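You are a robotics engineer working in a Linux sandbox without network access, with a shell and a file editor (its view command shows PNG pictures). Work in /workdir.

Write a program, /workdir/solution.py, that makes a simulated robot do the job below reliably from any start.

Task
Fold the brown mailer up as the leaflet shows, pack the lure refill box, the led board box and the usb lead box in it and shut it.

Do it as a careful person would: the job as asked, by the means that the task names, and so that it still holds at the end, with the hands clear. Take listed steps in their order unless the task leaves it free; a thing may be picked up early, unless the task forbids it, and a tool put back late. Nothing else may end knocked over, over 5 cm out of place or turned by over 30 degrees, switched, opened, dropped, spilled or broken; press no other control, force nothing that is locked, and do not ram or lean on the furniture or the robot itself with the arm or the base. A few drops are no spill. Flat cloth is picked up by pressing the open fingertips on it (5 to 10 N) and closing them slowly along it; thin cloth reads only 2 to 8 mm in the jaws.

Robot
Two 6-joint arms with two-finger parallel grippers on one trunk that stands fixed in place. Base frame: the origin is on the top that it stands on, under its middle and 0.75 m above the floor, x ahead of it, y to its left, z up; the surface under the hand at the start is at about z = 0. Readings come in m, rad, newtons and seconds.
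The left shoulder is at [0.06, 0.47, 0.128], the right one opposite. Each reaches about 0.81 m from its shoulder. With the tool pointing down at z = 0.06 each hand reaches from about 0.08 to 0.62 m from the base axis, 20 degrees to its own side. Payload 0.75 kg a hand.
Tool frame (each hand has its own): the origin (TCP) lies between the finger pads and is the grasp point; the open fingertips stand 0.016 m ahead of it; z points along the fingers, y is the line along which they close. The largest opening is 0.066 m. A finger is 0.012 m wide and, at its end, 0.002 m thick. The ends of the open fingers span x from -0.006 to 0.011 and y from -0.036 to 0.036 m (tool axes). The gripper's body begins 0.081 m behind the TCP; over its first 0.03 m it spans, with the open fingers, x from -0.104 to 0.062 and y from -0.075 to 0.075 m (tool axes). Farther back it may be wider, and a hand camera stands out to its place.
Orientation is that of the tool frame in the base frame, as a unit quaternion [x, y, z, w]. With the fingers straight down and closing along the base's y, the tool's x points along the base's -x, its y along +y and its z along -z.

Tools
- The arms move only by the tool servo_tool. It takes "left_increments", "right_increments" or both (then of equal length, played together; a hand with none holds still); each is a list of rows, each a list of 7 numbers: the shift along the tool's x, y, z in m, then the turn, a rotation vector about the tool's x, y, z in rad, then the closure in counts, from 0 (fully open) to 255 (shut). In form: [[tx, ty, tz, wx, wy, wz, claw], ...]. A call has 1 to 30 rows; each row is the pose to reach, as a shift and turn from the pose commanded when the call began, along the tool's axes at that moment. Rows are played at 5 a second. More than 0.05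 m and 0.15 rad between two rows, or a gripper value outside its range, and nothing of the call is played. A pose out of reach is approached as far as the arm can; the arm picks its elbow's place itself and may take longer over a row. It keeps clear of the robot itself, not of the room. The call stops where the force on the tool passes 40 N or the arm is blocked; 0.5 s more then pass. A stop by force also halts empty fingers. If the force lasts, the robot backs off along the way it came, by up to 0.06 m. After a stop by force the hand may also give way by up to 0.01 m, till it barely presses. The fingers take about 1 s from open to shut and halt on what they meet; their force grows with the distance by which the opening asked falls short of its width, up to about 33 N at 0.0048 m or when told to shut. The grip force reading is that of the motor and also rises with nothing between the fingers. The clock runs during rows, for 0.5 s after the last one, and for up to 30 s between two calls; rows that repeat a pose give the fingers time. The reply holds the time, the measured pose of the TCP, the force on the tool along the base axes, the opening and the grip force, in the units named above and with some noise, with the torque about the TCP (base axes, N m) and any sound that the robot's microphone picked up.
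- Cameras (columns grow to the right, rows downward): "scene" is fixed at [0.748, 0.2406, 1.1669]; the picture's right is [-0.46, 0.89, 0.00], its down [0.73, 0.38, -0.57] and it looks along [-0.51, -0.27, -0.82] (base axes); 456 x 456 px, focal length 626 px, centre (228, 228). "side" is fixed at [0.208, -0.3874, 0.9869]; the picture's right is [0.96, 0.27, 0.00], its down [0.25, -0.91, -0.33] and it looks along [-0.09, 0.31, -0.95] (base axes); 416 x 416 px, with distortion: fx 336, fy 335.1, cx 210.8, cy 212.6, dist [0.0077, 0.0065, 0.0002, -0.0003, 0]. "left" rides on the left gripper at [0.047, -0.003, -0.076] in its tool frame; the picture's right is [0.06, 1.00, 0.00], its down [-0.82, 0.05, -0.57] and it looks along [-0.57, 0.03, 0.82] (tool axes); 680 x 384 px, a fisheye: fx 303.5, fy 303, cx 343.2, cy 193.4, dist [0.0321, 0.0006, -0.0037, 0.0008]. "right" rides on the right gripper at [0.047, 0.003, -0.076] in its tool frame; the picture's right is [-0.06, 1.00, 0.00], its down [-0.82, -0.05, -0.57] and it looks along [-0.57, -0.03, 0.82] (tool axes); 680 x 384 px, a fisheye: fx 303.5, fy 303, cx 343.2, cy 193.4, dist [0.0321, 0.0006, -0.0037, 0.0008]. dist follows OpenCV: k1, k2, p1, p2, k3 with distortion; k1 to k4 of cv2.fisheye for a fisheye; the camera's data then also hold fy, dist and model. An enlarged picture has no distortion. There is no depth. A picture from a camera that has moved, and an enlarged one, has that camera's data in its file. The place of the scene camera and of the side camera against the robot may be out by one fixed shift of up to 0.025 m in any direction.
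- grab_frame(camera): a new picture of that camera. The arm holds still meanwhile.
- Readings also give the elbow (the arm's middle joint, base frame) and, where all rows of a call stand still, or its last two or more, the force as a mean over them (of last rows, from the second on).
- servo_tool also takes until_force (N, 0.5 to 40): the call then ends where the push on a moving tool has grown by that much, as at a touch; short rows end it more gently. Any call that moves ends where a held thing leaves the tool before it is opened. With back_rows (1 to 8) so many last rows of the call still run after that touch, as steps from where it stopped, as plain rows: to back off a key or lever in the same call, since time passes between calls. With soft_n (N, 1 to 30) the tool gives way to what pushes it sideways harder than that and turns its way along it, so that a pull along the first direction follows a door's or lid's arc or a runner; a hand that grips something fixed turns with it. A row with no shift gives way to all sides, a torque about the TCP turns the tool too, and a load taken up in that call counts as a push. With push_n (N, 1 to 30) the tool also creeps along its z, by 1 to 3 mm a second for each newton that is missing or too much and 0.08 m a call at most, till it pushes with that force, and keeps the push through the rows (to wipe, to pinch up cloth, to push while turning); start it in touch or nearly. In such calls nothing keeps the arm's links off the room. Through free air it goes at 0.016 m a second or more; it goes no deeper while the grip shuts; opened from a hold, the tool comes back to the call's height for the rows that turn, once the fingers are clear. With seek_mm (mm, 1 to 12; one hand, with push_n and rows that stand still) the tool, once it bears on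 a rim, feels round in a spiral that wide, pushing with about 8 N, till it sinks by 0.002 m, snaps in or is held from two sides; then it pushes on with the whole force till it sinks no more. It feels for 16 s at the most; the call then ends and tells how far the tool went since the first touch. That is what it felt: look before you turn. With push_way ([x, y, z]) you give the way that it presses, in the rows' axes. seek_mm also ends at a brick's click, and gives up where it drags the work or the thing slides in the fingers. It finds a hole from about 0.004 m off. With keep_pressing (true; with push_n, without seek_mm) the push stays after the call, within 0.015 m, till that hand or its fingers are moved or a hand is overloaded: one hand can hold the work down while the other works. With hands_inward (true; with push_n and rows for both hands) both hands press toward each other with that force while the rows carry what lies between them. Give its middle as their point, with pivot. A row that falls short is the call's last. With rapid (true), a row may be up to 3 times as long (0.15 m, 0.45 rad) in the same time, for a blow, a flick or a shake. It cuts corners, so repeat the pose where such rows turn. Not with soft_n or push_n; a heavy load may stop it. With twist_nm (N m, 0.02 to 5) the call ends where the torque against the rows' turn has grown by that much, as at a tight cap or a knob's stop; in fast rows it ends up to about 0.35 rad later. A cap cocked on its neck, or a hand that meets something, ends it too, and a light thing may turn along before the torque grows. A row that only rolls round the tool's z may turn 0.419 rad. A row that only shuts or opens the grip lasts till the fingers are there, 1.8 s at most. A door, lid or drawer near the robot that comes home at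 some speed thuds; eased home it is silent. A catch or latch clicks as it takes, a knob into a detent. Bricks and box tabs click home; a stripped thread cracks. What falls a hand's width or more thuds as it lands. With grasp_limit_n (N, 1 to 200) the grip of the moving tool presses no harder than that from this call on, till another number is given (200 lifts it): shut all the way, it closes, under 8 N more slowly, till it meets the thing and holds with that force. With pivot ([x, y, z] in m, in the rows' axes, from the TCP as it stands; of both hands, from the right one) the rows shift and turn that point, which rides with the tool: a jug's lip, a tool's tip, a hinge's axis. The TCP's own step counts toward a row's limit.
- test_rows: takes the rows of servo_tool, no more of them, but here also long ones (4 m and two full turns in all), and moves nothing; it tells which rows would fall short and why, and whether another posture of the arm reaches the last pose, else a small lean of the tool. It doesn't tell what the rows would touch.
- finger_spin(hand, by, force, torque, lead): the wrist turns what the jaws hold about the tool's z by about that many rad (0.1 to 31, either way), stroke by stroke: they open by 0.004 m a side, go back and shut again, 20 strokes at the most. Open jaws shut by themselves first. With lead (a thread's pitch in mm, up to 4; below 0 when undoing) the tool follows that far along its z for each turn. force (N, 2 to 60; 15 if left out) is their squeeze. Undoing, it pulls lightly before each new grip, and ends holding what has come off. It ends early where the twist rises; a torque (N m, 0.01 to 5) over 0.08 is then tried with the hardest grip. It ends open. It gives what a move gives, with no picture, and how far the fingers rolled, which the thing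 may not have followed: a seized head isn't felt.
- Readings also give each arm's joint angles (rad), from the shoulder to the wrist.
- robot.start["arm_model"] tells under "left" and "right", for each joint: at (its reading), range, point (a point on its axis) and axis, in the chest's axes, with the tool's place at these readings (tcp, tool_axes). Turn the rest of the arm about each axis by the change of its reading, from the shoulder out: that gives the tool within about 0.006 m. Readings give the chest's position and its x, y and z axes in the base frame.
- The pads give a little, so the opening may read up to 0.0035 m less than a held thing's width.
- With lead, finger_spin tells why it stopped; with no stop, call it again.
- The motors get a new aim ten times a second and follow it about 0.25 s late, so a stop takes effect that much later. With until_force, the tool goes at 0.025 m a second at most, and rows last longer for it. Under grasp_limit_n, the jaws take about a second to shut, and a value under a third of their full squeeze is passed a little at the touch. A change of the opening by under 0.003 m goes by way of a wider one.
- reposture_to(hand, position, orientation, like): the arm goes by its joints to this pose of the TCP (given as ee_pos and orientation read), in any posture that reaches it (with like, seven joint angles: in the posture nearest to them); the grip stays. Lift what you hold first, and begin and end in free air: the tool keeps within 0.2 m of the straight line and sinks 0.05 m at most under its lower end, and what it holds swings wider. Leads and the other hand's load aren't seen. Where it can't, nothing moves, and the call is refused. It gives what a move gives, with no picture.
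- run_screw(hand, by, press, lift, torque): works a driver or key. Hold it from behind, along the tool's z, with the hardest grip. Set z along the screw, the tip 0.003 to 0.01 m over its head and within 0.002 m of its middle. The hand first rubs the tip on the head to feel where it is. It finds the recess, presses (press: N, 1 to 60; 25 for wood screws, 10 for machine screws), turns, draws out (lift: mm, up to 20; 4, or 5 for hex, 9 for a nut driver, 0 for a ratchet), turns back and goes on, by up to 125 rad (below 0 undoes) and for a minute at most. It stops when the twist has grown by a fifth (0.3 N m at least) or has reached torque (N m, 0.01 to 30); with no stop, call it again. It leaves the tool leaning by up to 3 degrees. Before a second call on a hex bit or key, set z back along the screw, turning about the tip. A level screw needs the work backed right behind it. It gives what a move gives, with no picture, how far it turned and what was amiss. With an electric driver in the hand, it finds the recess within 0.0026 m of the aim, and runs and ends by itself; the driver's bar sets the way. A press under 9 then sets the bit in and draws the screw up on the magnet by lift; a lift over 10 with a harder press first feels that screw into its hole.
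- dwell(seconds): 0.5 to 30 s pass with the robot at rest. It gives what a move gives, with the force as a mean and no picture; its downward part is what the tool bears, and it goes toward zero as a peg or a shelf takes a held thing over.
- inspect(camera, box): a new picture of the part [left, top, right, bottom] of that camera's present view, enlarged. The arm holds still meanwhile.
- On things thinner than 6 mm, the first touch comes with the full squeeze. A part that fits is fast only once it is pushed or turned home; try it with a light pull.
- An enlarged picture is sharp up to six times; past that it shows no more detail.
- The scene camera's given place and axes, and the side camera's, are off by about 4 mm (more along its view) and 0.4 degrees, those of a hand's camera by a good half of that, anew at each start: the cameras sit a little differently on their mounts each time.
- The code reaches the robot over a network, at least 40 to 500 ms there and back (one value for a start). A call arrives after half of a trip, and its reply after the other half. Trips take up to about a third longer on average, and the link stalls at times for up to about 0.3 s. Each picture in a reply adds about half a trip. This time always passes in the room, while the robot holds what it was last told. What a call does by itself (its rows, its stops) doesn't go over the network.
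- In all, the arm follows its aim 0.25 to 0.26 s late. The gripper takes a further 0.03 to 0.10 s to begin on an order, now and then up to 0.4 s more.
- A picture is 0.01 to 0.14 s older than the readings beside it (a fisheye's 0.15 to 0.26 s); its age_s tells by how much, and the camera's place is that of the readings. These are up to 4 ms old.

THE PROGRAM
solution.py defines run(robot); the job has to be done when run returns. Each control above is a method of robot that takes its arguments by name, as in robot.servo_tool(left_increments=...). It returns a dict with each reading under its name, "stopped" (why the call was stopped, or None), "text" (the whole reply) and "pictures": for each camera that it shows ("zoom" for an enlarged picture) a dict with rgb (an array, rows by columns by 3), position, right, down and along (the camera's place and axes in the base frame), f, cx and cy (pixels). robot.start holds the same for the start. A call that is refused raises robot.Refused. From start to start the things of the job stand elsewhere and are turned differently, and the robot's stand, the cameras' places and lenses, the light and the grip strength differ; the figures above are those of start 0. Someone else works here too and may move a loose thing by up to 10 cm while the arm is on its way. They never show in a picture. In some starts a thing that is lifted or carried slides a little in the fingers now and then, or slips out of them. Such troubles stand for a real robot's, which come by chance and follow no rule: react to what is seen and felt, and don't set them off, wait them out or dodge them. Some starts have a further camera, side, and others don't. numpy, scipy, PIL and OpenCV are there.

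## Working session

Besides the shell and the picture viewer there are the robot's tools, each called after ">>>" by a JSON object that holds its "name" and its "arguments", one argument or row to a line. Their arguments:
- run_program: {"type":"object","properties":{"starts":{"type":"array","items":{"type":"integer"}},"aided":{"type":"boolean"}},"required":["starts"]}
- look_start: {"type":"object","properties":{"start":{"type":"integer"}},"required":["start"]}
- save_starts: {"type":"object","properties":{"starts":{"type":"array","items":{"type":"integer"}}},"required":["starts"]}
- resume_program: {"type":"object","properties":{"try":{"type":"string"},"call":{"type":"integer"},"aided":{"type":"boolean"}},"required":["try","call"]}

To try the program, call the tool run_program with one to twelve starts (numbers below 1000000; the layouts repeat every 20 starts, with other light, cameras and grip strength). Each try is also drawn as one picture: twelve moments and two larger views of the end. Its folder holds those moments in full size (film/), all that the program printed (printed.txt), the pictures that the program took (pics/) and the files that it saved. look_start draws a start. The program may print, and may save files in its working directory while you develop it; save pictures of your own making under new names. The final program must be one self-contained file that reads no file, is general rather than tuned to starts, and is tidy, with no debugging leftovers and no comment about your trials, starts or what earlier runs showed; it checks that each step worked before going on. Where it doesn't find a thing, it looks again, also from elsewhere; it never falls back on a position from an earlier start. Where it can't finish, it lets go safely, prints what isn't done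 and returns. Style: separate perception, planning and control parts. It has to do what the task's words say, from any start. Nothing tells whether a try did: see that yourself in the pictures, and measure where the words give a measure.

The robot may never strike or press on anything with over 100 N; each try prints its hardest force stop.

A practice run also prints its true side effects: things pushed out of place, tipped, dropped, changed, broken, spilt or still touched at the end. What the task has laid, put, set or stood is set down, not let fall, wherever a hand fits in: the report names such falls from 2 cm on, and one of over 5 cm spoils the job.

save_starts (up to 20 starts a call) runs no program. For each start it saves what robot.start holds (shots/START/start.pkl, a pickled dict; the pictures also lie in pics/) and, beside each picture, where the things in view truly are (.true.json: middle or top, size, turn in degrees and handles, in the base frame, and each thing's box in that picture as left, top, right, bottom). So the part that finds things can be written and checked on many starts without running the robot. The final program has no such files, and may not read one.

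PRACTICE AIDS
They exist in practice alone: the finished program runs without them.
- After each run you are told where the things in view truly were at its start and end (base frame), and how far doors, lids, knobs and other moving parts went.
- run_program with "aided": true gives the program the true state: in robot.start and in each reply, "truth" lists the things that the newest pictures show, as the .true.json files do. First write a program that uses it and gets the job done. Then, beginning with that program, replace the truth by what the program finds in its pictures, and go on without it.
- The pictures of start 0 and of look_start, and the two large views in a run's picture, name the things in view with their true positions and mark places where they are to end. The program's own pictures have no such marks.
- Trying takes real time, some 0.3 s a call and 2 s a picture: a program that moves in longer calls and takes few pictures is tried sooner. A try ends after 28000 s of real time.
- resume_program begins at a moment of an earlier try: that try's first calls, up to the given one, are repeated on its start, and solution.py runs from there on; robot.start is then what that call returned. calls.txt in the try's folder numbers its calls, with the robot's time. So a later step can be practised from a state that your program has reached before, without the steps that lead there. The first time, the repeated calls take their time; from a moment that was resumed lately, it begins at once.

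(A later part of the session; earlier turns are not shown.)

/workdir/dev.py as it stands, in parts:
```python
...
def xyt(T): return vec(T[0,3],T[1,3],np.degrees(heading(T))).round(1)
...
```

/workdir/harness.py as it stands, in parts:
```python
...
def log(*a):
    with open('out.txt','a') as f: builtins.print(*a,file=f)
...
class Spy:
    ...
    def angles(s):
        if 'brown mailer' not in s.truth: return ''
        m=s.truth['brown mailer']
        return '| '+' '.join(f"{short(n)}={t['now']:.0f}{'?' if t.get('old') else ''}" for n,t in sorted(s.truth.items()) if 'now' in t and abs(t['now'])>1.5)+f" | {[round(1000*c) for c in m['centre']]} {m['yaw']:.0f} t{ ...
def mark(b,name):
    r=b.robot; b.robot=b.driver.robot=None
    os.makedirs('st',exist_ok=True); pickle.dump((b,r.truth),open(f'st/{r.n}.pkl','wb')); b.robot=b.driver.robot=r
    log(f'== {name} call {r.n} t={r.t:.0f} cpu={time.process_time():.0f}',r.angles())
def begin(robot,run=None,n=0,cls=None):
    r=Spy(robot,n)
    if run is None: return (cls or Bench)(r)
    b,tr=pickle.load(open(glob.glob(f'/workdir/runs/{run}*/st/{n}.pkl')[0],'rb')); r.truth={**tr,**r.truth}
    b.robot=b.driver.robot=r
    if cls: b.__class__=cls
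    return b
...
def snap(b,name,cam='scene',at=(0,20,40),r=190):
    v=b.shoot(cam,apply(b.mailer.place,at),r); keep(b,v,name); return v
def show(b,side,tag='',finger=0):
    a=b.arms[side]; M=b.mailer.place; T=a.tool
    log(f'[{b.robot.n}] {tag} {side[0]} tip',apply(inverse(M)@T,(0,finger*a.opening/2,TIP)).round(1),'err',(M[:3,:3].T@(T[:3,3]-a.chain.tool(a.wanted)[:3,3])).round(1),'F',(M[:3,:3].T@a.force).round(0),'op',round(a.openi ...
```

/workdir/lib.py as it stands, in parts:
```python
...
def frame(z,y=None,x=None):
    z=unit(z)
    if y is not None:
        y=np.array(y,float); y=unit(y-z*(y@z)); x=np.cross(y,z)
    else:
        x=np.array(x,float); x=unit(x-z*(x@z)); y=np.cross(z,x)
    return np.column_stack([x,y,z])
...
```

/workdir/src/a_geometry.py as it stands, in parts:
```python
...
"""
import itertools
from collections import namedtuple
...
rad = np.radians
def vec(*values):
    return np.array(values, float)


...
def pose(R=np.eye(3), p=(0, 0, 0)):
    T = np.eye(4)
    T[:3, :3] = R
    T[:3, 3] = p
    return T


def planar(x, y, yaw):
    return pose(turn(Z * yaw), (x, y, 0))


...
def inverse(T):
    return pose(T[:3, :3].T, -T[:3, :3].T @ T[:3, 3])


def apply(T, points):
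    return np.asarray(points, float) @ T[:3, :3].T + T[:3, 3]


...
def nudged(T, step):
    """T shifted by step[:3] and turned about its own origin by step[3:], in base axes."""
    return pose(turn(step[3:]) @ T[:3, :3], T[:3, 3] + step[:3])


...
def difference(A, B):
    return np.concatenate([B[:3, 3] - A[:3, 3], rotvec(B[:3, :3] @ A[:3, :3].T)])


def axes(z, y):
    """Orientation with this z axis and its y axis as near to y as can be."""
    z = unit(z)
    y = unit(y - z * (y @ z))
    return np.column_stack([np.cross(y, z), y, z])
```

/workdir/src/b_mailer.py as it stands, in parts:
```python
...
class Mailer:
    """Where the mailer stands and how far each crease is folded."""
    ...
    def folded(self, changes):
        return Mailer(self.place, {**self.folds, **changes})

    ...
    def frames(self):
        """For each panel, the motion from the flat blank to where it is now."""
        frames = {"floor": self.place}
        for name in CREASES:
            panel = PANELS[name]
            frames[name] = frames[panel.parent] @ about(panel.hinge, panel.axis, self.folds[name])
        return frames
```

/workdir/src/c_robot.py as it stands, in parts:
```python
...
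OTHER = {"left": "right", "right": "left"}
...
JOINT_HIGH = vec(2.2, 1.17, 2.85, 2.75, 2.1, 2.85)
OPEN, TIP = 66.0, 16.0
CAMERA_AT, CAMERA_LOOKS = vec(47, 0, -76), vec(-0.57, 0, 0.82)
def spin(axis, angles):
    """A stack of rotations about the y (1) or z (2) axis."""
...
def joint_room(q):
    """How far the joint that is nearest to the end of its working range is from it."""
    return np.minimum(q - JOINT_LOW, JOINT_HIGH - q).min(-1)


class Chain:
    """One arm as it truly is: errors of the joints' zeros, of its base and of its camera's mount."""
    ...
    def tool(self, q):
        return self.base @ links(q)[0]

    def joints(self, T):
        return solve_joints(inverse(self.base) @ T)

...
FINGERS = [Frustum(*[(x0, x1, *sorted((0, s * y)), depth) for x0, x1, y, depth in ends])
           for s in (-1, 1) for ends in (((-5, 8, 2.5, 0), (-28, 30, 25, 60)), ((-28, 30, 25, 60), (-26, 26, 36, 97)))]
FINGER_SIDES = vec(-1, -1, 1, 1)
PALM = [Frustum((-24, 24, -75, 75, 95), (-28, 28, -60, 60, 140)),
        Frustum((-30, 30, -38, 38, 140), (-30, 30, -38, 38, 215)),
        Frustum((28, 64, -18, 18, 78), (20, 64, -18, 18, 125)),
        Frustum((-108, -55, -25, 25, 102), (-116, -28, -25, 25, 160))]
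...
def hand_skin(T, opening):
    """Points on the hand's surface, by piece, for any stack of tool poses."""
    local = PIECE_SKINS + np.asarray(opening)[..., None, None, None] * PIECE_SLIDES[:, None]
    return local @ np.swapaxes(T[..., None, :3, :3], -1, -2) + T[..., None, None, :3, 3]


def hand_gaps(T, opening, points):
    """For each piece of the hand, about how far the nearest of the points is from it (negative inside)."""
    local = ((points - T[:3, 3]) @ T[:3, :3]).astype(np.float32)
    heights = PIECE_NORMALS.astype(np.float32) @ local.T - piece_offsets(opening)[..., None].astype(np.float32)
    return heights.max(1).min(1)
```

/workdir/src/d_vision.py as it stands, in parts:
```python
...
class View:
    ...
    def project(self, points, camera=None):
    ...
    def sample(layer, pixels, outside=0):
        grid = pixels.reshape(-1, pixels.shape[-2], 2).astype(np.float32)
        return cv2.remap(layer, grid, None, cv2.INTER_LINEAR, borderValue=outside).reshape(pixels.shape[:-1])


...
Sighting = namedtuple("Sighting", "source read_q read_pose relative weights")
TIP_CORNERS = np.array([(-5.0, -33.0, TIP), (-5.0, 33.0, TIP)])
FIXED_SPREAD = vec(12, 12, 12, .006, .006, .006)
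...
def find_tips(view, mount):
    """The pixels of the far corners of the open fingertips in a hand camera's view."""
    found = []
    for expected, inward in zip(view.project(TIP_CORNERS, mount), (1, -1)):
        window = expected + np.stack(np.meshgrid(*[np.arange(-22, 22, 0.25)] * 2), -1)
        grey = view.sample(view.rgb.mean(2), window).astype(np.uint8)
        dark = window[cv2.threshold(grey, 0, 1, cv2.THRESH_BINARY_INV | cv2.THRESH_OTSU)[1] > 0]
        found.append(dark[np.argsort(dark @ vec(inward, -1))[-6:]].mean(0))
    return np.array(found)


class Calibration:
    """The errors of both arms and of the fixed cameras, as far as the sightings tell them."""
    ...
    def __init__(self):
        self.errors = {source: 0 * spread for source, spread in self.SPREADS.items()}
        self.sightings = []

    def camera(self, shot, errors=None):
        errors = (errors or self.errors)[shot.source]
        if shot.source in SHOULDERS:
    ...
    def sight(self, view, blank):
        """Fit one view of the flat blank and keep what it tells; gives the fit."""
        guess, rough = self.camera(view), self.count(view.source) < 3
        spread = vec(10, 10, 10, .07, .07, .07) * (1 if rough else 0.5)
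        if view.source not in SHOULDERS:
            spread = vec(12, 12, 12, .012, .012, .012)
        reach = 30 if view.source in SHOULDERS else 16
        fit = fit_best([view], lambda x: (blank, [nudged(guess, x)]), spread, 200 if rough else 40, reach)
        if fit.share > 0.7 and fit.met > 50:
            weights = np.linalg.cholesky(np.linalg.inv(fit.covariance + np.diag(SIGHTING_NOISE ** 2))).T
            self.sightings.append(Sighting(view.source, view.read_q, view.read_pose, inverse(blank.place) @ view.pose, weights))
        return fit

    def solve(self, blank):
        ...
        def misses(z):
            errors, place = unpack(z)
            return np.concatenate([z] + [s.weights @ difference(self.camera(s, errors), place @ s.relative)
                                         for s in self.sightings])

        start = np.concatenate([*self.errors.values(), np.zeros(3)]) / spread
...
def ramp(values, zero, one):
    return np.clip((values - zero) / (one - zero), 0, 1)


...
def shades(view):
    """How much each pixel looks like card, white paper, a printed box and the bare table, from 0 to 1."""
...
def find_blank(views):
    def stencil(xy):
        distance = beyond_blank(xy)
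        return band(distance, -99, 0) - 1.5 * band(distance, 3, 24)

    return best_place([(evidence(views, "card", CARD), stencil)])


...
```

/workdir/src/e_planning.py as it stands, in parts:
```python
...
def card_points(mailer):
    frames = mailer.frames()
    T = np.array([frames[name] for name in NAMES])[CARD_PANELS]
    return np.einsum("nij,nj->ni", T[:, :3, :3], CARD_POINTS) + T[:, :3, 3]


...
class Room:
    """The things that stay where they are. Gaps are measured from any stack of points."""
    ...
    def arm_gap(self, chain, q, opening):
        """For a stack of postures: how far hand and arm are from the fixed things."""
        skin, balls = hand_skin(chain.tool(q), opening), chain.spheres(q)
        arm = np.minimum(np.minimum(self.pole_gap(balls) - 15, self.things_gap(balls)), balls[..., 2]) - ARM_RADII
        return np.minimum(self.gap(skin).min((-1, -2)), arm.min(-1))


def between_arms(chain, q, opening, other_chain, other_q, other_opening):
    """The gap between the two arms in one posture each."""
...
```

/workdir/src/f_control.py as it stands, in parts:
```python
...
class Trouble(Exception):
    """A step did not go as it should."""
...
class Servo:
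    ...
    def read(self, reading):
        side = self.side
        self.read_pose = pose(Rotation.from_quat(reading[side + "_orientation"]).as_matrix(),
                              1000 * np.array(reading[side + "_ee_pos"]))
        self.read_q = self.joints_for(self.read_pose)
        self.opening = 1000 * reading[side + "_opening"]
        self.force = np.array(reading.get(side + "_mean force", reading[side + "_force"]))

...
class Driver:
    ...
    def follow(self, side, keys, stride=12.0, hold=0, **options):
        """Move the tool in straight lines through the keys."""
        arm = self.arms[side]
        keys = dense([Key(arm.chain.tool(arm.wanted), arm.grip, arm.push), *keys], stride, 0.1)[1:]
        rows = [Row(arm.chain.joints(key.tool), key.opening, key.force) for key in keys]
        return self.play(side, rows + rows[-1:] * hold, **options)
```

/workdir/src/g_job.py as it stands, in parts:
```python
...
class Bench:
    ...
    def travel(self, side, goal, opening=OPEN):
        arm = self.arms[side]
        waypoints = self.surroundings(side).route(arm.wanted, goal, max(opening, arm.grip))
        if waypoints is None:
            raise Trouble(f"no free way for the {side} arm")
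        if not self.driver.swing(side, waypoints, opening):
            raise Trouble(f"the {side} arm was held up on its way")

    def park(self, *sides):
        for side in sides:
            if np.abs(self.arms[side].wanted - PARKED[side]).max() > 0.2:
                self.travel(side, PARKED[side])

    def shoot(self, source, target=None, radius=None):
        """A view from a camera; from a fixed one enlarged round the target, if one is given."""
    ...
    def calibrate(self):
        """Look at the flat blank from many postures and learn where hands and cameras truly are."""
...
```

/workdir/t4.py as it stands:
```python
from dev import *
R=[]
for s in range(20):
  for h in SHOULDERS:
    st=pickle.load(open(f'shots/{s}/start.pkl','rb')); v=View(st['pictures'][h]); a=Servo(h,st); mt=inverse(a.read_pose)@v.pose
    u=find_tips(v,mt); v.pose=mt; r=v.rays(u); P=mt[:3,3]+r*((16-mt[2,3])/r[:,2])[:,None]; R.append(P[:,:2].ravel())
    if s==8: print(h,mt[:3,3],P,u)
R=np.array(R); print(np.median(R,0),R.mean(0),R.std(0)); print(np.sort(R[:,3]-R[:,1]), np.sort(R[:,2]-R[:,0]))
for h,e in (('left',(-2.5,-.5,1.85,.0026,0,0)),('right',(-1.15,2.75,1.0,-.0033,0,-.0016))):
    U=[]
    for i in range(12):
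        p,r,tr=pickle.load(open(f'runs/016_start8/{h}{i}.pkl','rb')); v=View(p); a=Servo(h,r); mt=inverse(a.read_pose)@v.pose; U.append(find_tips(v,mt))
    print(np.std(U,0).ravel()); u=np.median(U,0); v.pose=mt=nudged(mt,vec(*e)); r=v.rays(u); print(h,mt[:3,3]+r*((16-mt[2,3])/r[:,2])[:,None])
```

```bash
cd /workdir; sed -i 's/TIP_CORNERS = np.array(\[(-5.0, -33.0, TIP), (-5.0, 33.0, TIP)\])/TIP_CORNERS = np.array([(8.0, -33.0, TIP), (8.0, 33.0, TIP)])/' src/d_vision.py; python3 t4.py
```

```text
left [ 47.51  -3.45 -76.32] [[ 10.06 -33.86  16.  ]
 [  9.77  34.2   16.  ]] [[244.66 120.8 ]
 [446.42 133.06]]
right [ 47.7    2.58 -76.13] [[  8.76 -37.35  16.  ]
 [  8.9   30.71  16.  ]] [[233.51 136.91]
 [434.09 124.69]]
[  7.79 -32.93   7.85  33.28] [  8.03 -32.5    8.56  32.77] [2.45 2.55 2.95 2.83]
[52.07 57.49 57.66 58.05 59.13 63.48 63.53 63.92 64.43 65.07 65.11 65.18 65.23 65.38 65.43 65.45 65.46 65.6  65.66 65.92 66.08 66.13 66.25 66.38 66.42 66.51 66.94 67.18 67.31 67.37 67.65 67.69 67.79
 68.06 68.06 68.26 69.03 69.33 69.55 69.57] [-8.24 -7.04 -2.84 -0.61 -0.5  -0.48 -0.35 -0.3  -0.28 -0.24 -0.22 -0.2  -0.19 -0.18 -0.18 -0.17 -0.03  0.01  0.04  0.06  0.09  0.12  0.15  0.18  0.26  0.27  0.28  0.32  0.33  0.34  0.41  0.45  0.46
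  0.46  0.61  3.32  6.67  8.49  9.39 10.52]
[7.1  6.44 8.58 9.55]
left [[  8.73 -33.29  16.  ]
 [  8.61  33.22  16.  ]]
[15.6   8.61  5.6   5.95]
right [[  7.65 -32.87  16.  ]
 [  7.87  33.98  16.  ]]
```

```bash
cd /workdir; python3 - <<'E'
s=open('src/d_vision.py').read()
s=s.replace("(8.0, -33.0, TIP), (8.0, 33.0, TIP)","(8.0, -33.1, TIP), (8.0, 33.1, TIP)")
s=s.replace('''        grey = view.sample(view.rgb.mean(2), window).astype(np.uint8)
        dark = window[cv2.threshold(grey, 0, 1, cv2.THRESH_BINARY_INV | cv2.THRESH_OTSU)[1] > 0]
        found.append(dark[np.argsort(dark @ vec(inward, -1))[-6:]].mean(0))
''','''        grey = view.sample(view.rgb.mean(2), window)
        finger = np.percentile(grey, 6)
        level = min((finger + np.percentile(grey, 65)) / 2, 1.5 * finger + 15)
        _, regions = cv2.connectedComponents((grey < level).astype(np.uint8))
        dark = window[regions == np.bincount(regions[grey <= finger]).argmax()]
        found.append(dark[np.argsort(dark @ vec(inward, -1))[-6:]].mean(0))
''')
s=s.replace('''        self.sightings = []

    def camera''','''        self.sightings = []
        self.lenses, self.tips = {}, {side: [] for side in SHOULDERS}

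    def camera''')
s=s.replace('''        if view.source not in SHOULDERS:
            spread = vec(12, 12, 12, .012, .012, .012)
        reach = 30 if view.source in SHOULDERS else 16
''','''        if view.source in SHOULDERS:
            reach, mount = 30, inverse(Chain(view.source).tool(view.read_q)) @ view.read_pose
            self.lenses[view.source] = view, mount
            self.tips[view.source].append(find_tips(view, mount))
        else:
            reach, spread = 16, vec(12, 12, 12, .012, .012, .012)
''')
s=s.replace('''            return np.concatenate([z] + [s.weights @ difference(self.camera(s, errors), place @ s.relative)
                                         for s in self.sightings])
''','''            blanks = [s.weights @ difference(self.camera(s, errors), place @ s.relative) for s in self.sightings]
            tips = [2 * (view.project(TIP_CORNERS, nudged(mount, errors[side][12:])) - np.median(self.tips[side], 0)).ravel()
                    for side, (view, mount) in self.lenses.items()]
            return np.concatenate([z, *blanks, *tips])
''')
open('src/d_vision.py','w').write(s)
E
python3 t4.py
```

```text
left [ 47.51  -3.45 -76.32] [[  9.88 -34.04  16.  ]
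 [  9.8   34.28  16.  ]] [[244.21 121.3 ]
 [446.65 133.  ]]
right [ 47.7    2.58 -76.13] [[  8.52 -37.49  16.  ]
 [  8.72  30.84  16.  ]] [[233.28 137.56]
 [434.42 125.18]]
[  7.52 -33.23   7.54  33.06] [  7.27 -33.2    7.44  33.29] [1.63 1.57 1.45 1.72]
[62.7  63.55 63.93 64.13 64.67 65.24 65.34 65.42 65.52 65.55 65.57 65.58 65.62 65.64 65.71 65.93 66.01 66.24 66.4  66.47 66.54 66.54 66.67 66.69 66.71 66.99 67.23 67.39 67.46 67.64 67.65 68.01 68.06
 68.17 68.31 68.33 68.33 68.43 69.67 69.69] [-2.01 -0.61 -0.58 -0.45 -0.28 -0.2  -0.19 -0.18 -0.18 -0.18 -0.15 -0.13 -0.13 -0.09 -0.06 -0.03 -0.03  0.    0.1   0.13  0.13  0.18  0.2   0.21  0.27  0.28  0.32  0.32  0.33  0.34  0.38  0.38  0.42
  0.44  0.48  0.55  0.57  0.68  1.05  4.23]
[0.32 0.27 1.6  5.49]
left [[  8.66 -33.37  16.  ]
 [  8.44  33.45  16.  ]]
[7.5  0.8  0.47 0.39]
right [[  7.46 -33.    16.  ]
 [  7.69  34.14  16.  ]]
```

```bash
cd /workdir; sed -i 's/(8.0, -33.1, TIP), (8.0, 33.1, TIP)/(7.6, -33.3, TIP), (7.6, 33.3, TIP)/' src/d_vision.py
python3 - <<'E'
s=open('src/c_robot.py').read()
s=s.replace("OPEN, TIP = 66.0, 16.0","OPEN, TIP, TIP_X = 66.0, 16.0, 1.7").replace("(-5, 8, 2.5, 0)","(-4.3, 7.7, 2.3, 0)")
open('src/c_robot.py','w').write(s)
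E
cat > src/e_strokes.py <<'E'


# ---- Strokes: what a hand does to the mailer, laid out in the mailer's own frame ----

NO_FORCE = np.zeros(3)


class Stroke:
    """One way to do a step: keys for the tool, the mailer's shape at each, and the panels the fingers may touch."""

    def __init__(self, touches, cost=0.0, **notes):
        self.touches, self.cost, self.notes = [NAMES.index(name) for name in touches], cost, notes
        self.keys, self.shapes, self.sound = [], [], None

    def add(self, shape, R, point, opening, finger=0, force=NO_FORCE, lowest=None):
        """A key with the end of one finger's pad (finger -1 or 1, 0 for between both) at the point."""
        tool = pose(R, point - R @ vec(TIP_X, finger * opening / 2, TIP))
        if lowest is not None:
            tool[2, 3] += lowest - hand_skin(tool, opening)[..., 2].min()
        self.keys.append(Key(tool, opening, force))
        self.shapes.append(shape)

    def clearance(self, shapes=None):
        """The least gap to card that is not to be touched; the palm also has to clear the table."""
        least = np.inf
        for key, shape in zip(self.keys, self.shapes):
            points, panels = shape.cloud if shapes is None else shapes
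            touched = np.isin(panels, self.touches)
            heights = hand_skin(key.tool, key.opening)[..., 2]
            least = min(least, heights[len(FINGERS):].min() - 5, heights[:len(FINGERS), 8:].min() + 3,
                        hand_gaps(key.tool, key.opening, points[touched])[len(FINGERS):].min() - 4,
                        (hand_gaps(key.tool, key.opening, points[~touched]) - PALM_MARGIN).min())
            if least < 0:
                break
        return least

    def placed(self, place):
        return [Key(place @ key.tool, key.opening, place[:3, :3] @ key.force) for key in self.keys]


PALM_MARGIN = vec(*[0] * len(FINGERS), *[6] * len(PALM))


class Shape:
    """The mailer folded in some way, in its own frame."""

    def __init__(self, folds):
        self.folds = folds
        self.frames = Mailer(np.eye(4), folds).frames()

    def but(self, changes):
        """The same with some creases at other angles, given in degrees."""
        return Shape({**self.folds, **{name: rad(angle) for name, angle in changes.items()}})

    def at(self, name, x, y, z=0.0):
        return apply(self.frames[name], (x, y, z))

    def way(self, name, direction):
        return self.frames[name][:3, :3] @ direction

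    @functools.cached_property
    def cloud(self):
        points = card_points(Mailer(np.eye(4), self.folds))
        raised = points[:, 2] > 6
        return np.vstack([points[raised], points[~raised][::12] - 6 * Z]), np.append(CARD_PANELS[raised], CARD_PANELS[~raised][::12])


def leaning(outward, out, aside, flip):
    """A tool that closes along `outward` and leans that way by `out` and along the crease by `aside` degrees."""
    out, aside = rad(out), rad(aside)
    up = np.cos(aside) * (np.cos(out) * Z + np.sin(out) * outward) + np.sin(aside) * np.cross(outward, Z)
    return axes(-up, flip * (np.cos(out) * outward - np.sin(out) * Z))


def pointing(azimuth, lean, roll):
    """A tool whose hand leans toward the azimuth; all in degrees."""
    return spin(2, rad(azimuth)) @ spin(1, rad(lean)) @ spin(2, rad(roll - azimuth)) @ np.diag([-1.0, 1, -1])


def edge_lifts(shape, name, reach, places, angle=52):
    """Press a fingertip against a flat panel's end and carry that up by friction, so that it stays ajar."""
    panel = PANELS[name]
    arc = [shape.but({name: a}) for a in (3, 10, 20, 30, 41, angle)]
    opening = 24.0
    for along, out, aside, flip in itertools.product(places, (10, 22, 34), (-38, -20, 0, 20, 38), (-1, 1)):
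        stroke = Stroke([name], abs(aside) / 60 + abs(out - 28) / 40, along=along, out=out, aside=aside)
        R = leaning(panel.outward, out, aside, flip)
        edge = panel.hinge + reach * panel.outward + along * panel.axis
        stroke.add(shape, R, edge + 12 * panel.outward, opening, flip, lowest=22)
        stroke.add(shape, R, edge + 7 * panel.outward, opening, flip, lowest=0)
        stroke.add(shape, R, edge - 1 * panel.outward, opening, flip, lowest=-0.5)
        height = apply(stroke.keys[-1].tool, (TIP_X, flip * opening / 2, TIP))[2]
        stroke.add(shape, R, edge - 1 * panel.outward, opening, flip, -7 * panel.outward - 1.5 * Z, lowest=-0.5)
        for raised in arc:
            ahead = raised.way(name, panel.outward)
            stroke.add(raised, R, raised.at(name, *edge[:2], 1.0) + (height - 1) * Z - ahead, opening, flip, -7 * ahead)
        stroke.add(arc[-1], R, arc[-1].at(name, *edge[:2]) + 16 * ahead, opening, flip)
        yield stroke


def wall_pushes(shape, name, places, angle):
    """Get a fingertip behind a wall that stands ajar and push it over."""
    panel, start = PANELS[name], np.degrees(shape.folds[name])
    arc = [shape.but({name: a}) for a in np.linspace(start, angle, 8)]
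    opening, radius = 24.0, 50.0
    least = max(0, 55 - start)
    for along, out, last, aside, flip in itertools.product(places, (least, least + 12), (0, 25), (-38, -20, 0, 20, 38), (-1, 1)):
        stroke = Stroke([name], abs(aside) / 60, along=along, out=out, last=last, aside=aside)
        spot = panel.hinge + radius * panel.outward + along * panel.axis
        R = leaning(panel.outward, out, aside, flip)
        behind = shape.at(name, *spot[:2], -12)
        stroke.add(shape, R, behind + 30 * (shape.way(name, panel.outward) - R[:, 2]) / 2 + 6 * panel.outward, opening, flip)
        stroke.add(shape, R, behind + 12 * panel.outward * (start < 45), opening, flip)
        stroke.add(shape, R, behind, opening, flip)
        for share, pushed in zip(np.linspace(0, 1, len(arc)), arc):
            R = leaning(panel.outward, out + share * (last - out), aside, flip)
            stroke.add(pushed, R, pushed.at(name, *spot[:2]), opening, flip)
        back = shape.but({name: angle - 50})
        stroke.add(back, R, back.at(name, *spot[:2], -3), opening, flip)
        stroke.add(back, R, back.at(name, *spot[:2], -8) - 35 * R[:, 2], opening, flip)
        yield stroke


def floor_holds(shape, push=16.0):
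    """Press the shut fingers on the floor."""
    directions = [(0, 0)] + list(itertools.product(range(0, 360, 30), (18, 34, 50)))
    for x, y, (azimuth, lean), roll in itertools.product((-72, -40, 0, 40, 72), (-34, 0, 34), directions, range(0, 360, 45)):
        stroke = Stroke(["floor"], lean / 80, x=x, y=y, azimuth=azimuth, lean=lean, roll=roll)
        R = pointing(azimuth, lean, roll)
        tip = vec(x, y, CARD + 5 * np.sin(rad(lean)))
        stroke.add(shape, R, tip + 12 * Z - 25 * R[:, 2], 0)
        stroke.add(shape, R, tip + 5 * Z, 0)
        stroke.add(shape, R, tip, 0, force=-push * Z)
        yield stroke


Choice = namedtuple("Choice", "cost side stroke joints")


def reachable(strokes, chain, place):
    """The strokes that this arm can play with the mailer at this place, the most comfortable first."""
    q = chain.joints(place @ np.array([[key.tool for key in stroke.keys] for stroke in strokes]))
    room = joint_room(q).min(1)
    smooth = np.abs(np.diff(q, axis=1)).max((1, 2)) < 0.9
    costs = [stroke.cost for stroke in strokes] + 2 * ramp(room, 0.45, 0) ** 2 + ramp(q[..., 4].min(1), 0.8, 0.2)
    return [Choice(costs[i], chain.side, strokes[i], q[i]) for i in np.argsort(costs) if room[i] > 0 and smooth[i]]


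def workable(choices, chains, room, shapes=None):
    """Those of the choices that hit nothing."""
    for choice in choices:
        stroke = choice.stroke
        if stroke.sound is None:
            stroke.sound = stroke.clearance(shapes) > 2.5
        if stroke.sound and room.arm_gap(chains[choice.side], choice.joints, np.array([k.opening for k in stroke.keys])).min() > 8:
            yield choice


def swept(stroke):
    """The card in all shapes that it takes during the stroke."""
    clouds = [shape.cloud for shape in {id(shape): shape for shape in stroke.shapes}.values()]
    return tuple(np.concatenate([cloud[i][::2] for cloud in clouds]) for i in (0, 1))


def choose(strokes, holds, chains, room, place):
    """The best stroke and arm for it, and a hold by the other arm that keeps out of its way."""
    choices = sorted((c for chain in chains.values() for c in reachable(strokes, chain, place)), key=lambda c: c.cost)
    grips, best = {}, None
    for work in itertools.islice(workable(choices, chains, room), 14):
        if not holds:
            return work, None
        if best and work.cost > best[0].cost + 0.4:
            break
        other = OTHER[work.side]
        if other not in grips:
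            grips[other] = list(itertools.islice(workable(reachable(holds, chains[other], place), chains, room, swept(work.stroke)), 150))
        for hold in grips[other]:
            if best and work.cost + hold.cost > best[0].cost + best[1].cost:
                break
            grip = chains[other], hold.joints[-1], hold.stroke.keys[-1].opening
            if all(between_arms(chains[work.side], q, key.opening, *grip) > 35
                   for q, key in list(zip(work.joints, work.stroke.keys))[::-2]):
                best = work, hold
                break
    return best
E
sed -i 's/^import itertools/import functools\nimport itertools/' src/a_geometry.py
cat >> src/g_job.py <<'E'

    @property
    def chains(self):
        return {side: arm.chain for side, arm in self.arms.items()}

    def perform(self, choice, stride=10.0):
        keys = choice.stroke.placed(self.mailer.place)
        self.travel(choice.side, choice.joints[0], keys[0].opening)
        return self.driver.follow(choice.side, keys[1:], stride)

    def let_go(self, hold):
        keys = hold.stroke.placed(self.mailer.place)
        self.driver.follow(hold.side, keys[-2::-1])
E
cat >> harness.py <<'E'
def plan(b,strokes,holds=None):
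    t=time.process_time(); strokes=list(strokes); holds=list(holds) if holds else None
    r=choose(strokes,holds,b.chains,b.room,b.mailer.place)
    if r is None: log('NO PLAN',[len(reachable(strokes,c,b.mailer.place)) for c in b.chains.values()],sum(bool(s.sound) for s in strokes)); raise Trouble('no plan')
    for c in r:
        if c: log('  plan',c.side,round(c.cost,2),c.stroke.notes,round(time.process_time()-t,1))
    return r
def stepwise(b,c,cuts,tag='',finger=0,stride=10.):
    keys=c.stroke.placed(b.mailer.place); b.travel(c.side,c.joints[0],keys[0].opening); i=1
    for j in list(cuts)+[len(keys)]:
        ok=b.driver.follow(c.side,keys[i:j],stride); show(b,c.side,f'{tag}{j-1}',finger); i=j
        if not ok: return False
    return True
LONG={'front':'front wall','back':'back wall','lid':'lid','tuck':'tuck flap','front ear':'front ear','back ear':'back ear','wing':'lid wing','outer':'outer wall','top':'wall top','inner':'inner wall'}
def tname(n): return LONG[n] if isinstance(n,str) else ('left ','right ')[n[1]>0]+LONG[n[0]]
def true_folds(b):
    for c in b.fixed: b.robot.grab_frame(camera=c)
    b.mailer=b.mailer.folded({n:rad(b.robot.truth[tname(n)]['now']) for n in CREASES if tname(n) in b.robot.truth}); log('  truth',b.robot.angles())
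E
cat > solution.py <<'E'
import sys; sys.path.insert(0,'/workdir')
from harness import *
def run(robot):
    b=begin(robot)
    b.room=Room(planar(221,-322,rad(-91)),planar(592,-40,rad(-90)))
    b.park('left','right')
    V=[b.shoot(c) for c in b.fixed]
    for v in V: v.shades=shades(v)
    sc,P=find_blank(V); b.mailer=Mailer(P)
    b.calibrate()
    for k,e in b.calibration.errors.items(): log(k,(e*np.where(Calibration.SPREADS[k]<1,57.3,1)).round(1))
    log(xyt(b.mailer.place)); mark(b,'calibrated')
    S=Shape(b.mailer.folds)
    w,h=plan(b,edge_lifts(S,'front',WALL,(-70,-35,35,70)),floor_holds(S))
    stepwise(b,h,[2],'hold'); stepwise(b,w,[2,3,4,6,10],'lift'); true_folds(b); snap(b,'a','side')
    mark(b,'lifted')
E
cat > t4.py <<'E'
from harness import *
import harness; harness.log=builtins.print
b,_=pickle.load(open(glob.glob('runs/017*/st/42.pkl')[0],'rb')); S=Shape(b.mailer.folds)
w,h=plan(b,edge_lifts(S,'front',WALL,(-70,-35,35,70)),floor_holds(S))
S=S.but({'front':24})
w,h=plan(b,wall_pushes(S,'front',(-70,-35,35,70),128),floor_holds(S))
E
python3 t4.py
```

```text
  plan left 1.9 {'along': 35, 'out': 10, 'aside': 20} 3.9
  plan right 0.0 {'x': 72, 'y': 0, 'azimuth': 0, 'lean': 0, 'roll': 135} 3.9
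NO PLAN [48, 76] 80Traceback (most recent call last):
  File "/workdir/t4.py", line 6, in <module>
    w,h=plan(b,wall_pushes(S,'front',(-70,-35,35,70),128),floor_holds(S))
        ~~~~^^^^^^^^^^^^^^^^^^^^^^^^^^^^^^^^^^^^^^^^^^^^^^^^^^^^^^^^^^^^^
  File "/workdir/harness.py", line 49, in plan
    if r is None: log('NO PLAN',[len(reachable(strokes,c,b.mailer.place)) for c in b.chains.values()],sum(bool(s.sound) for s in strokes)); raise Trouble('no plan')
                                                                                                                                            ^^^^^^^^^^^^^^^^^^^^^^^^
dev.Trouble: no plan
```

```bash
cd /workdir; ls; wc -l src/*.py harness.py dev.py solution.py
```

```text
__pycache__
ctl.py
dev.py
harness.py
id1.py
lib.py
my
o
ortho.py
pics
runs
shots
solution.py
src
start0
t1.py
t2.py
t3.py
t4.py
   92 src/a_geometry.py
   91 src/b_mailer.py
  143 src/c_robot.py
  419 src/d_vision.py
  180 src/e_planning.py
  185 src/e_strokes.py
  130 src/f_control.py
  101 src/g_job.py
   63 harness.py
   25 dev.py
   16 solution.py
 1445 total
```

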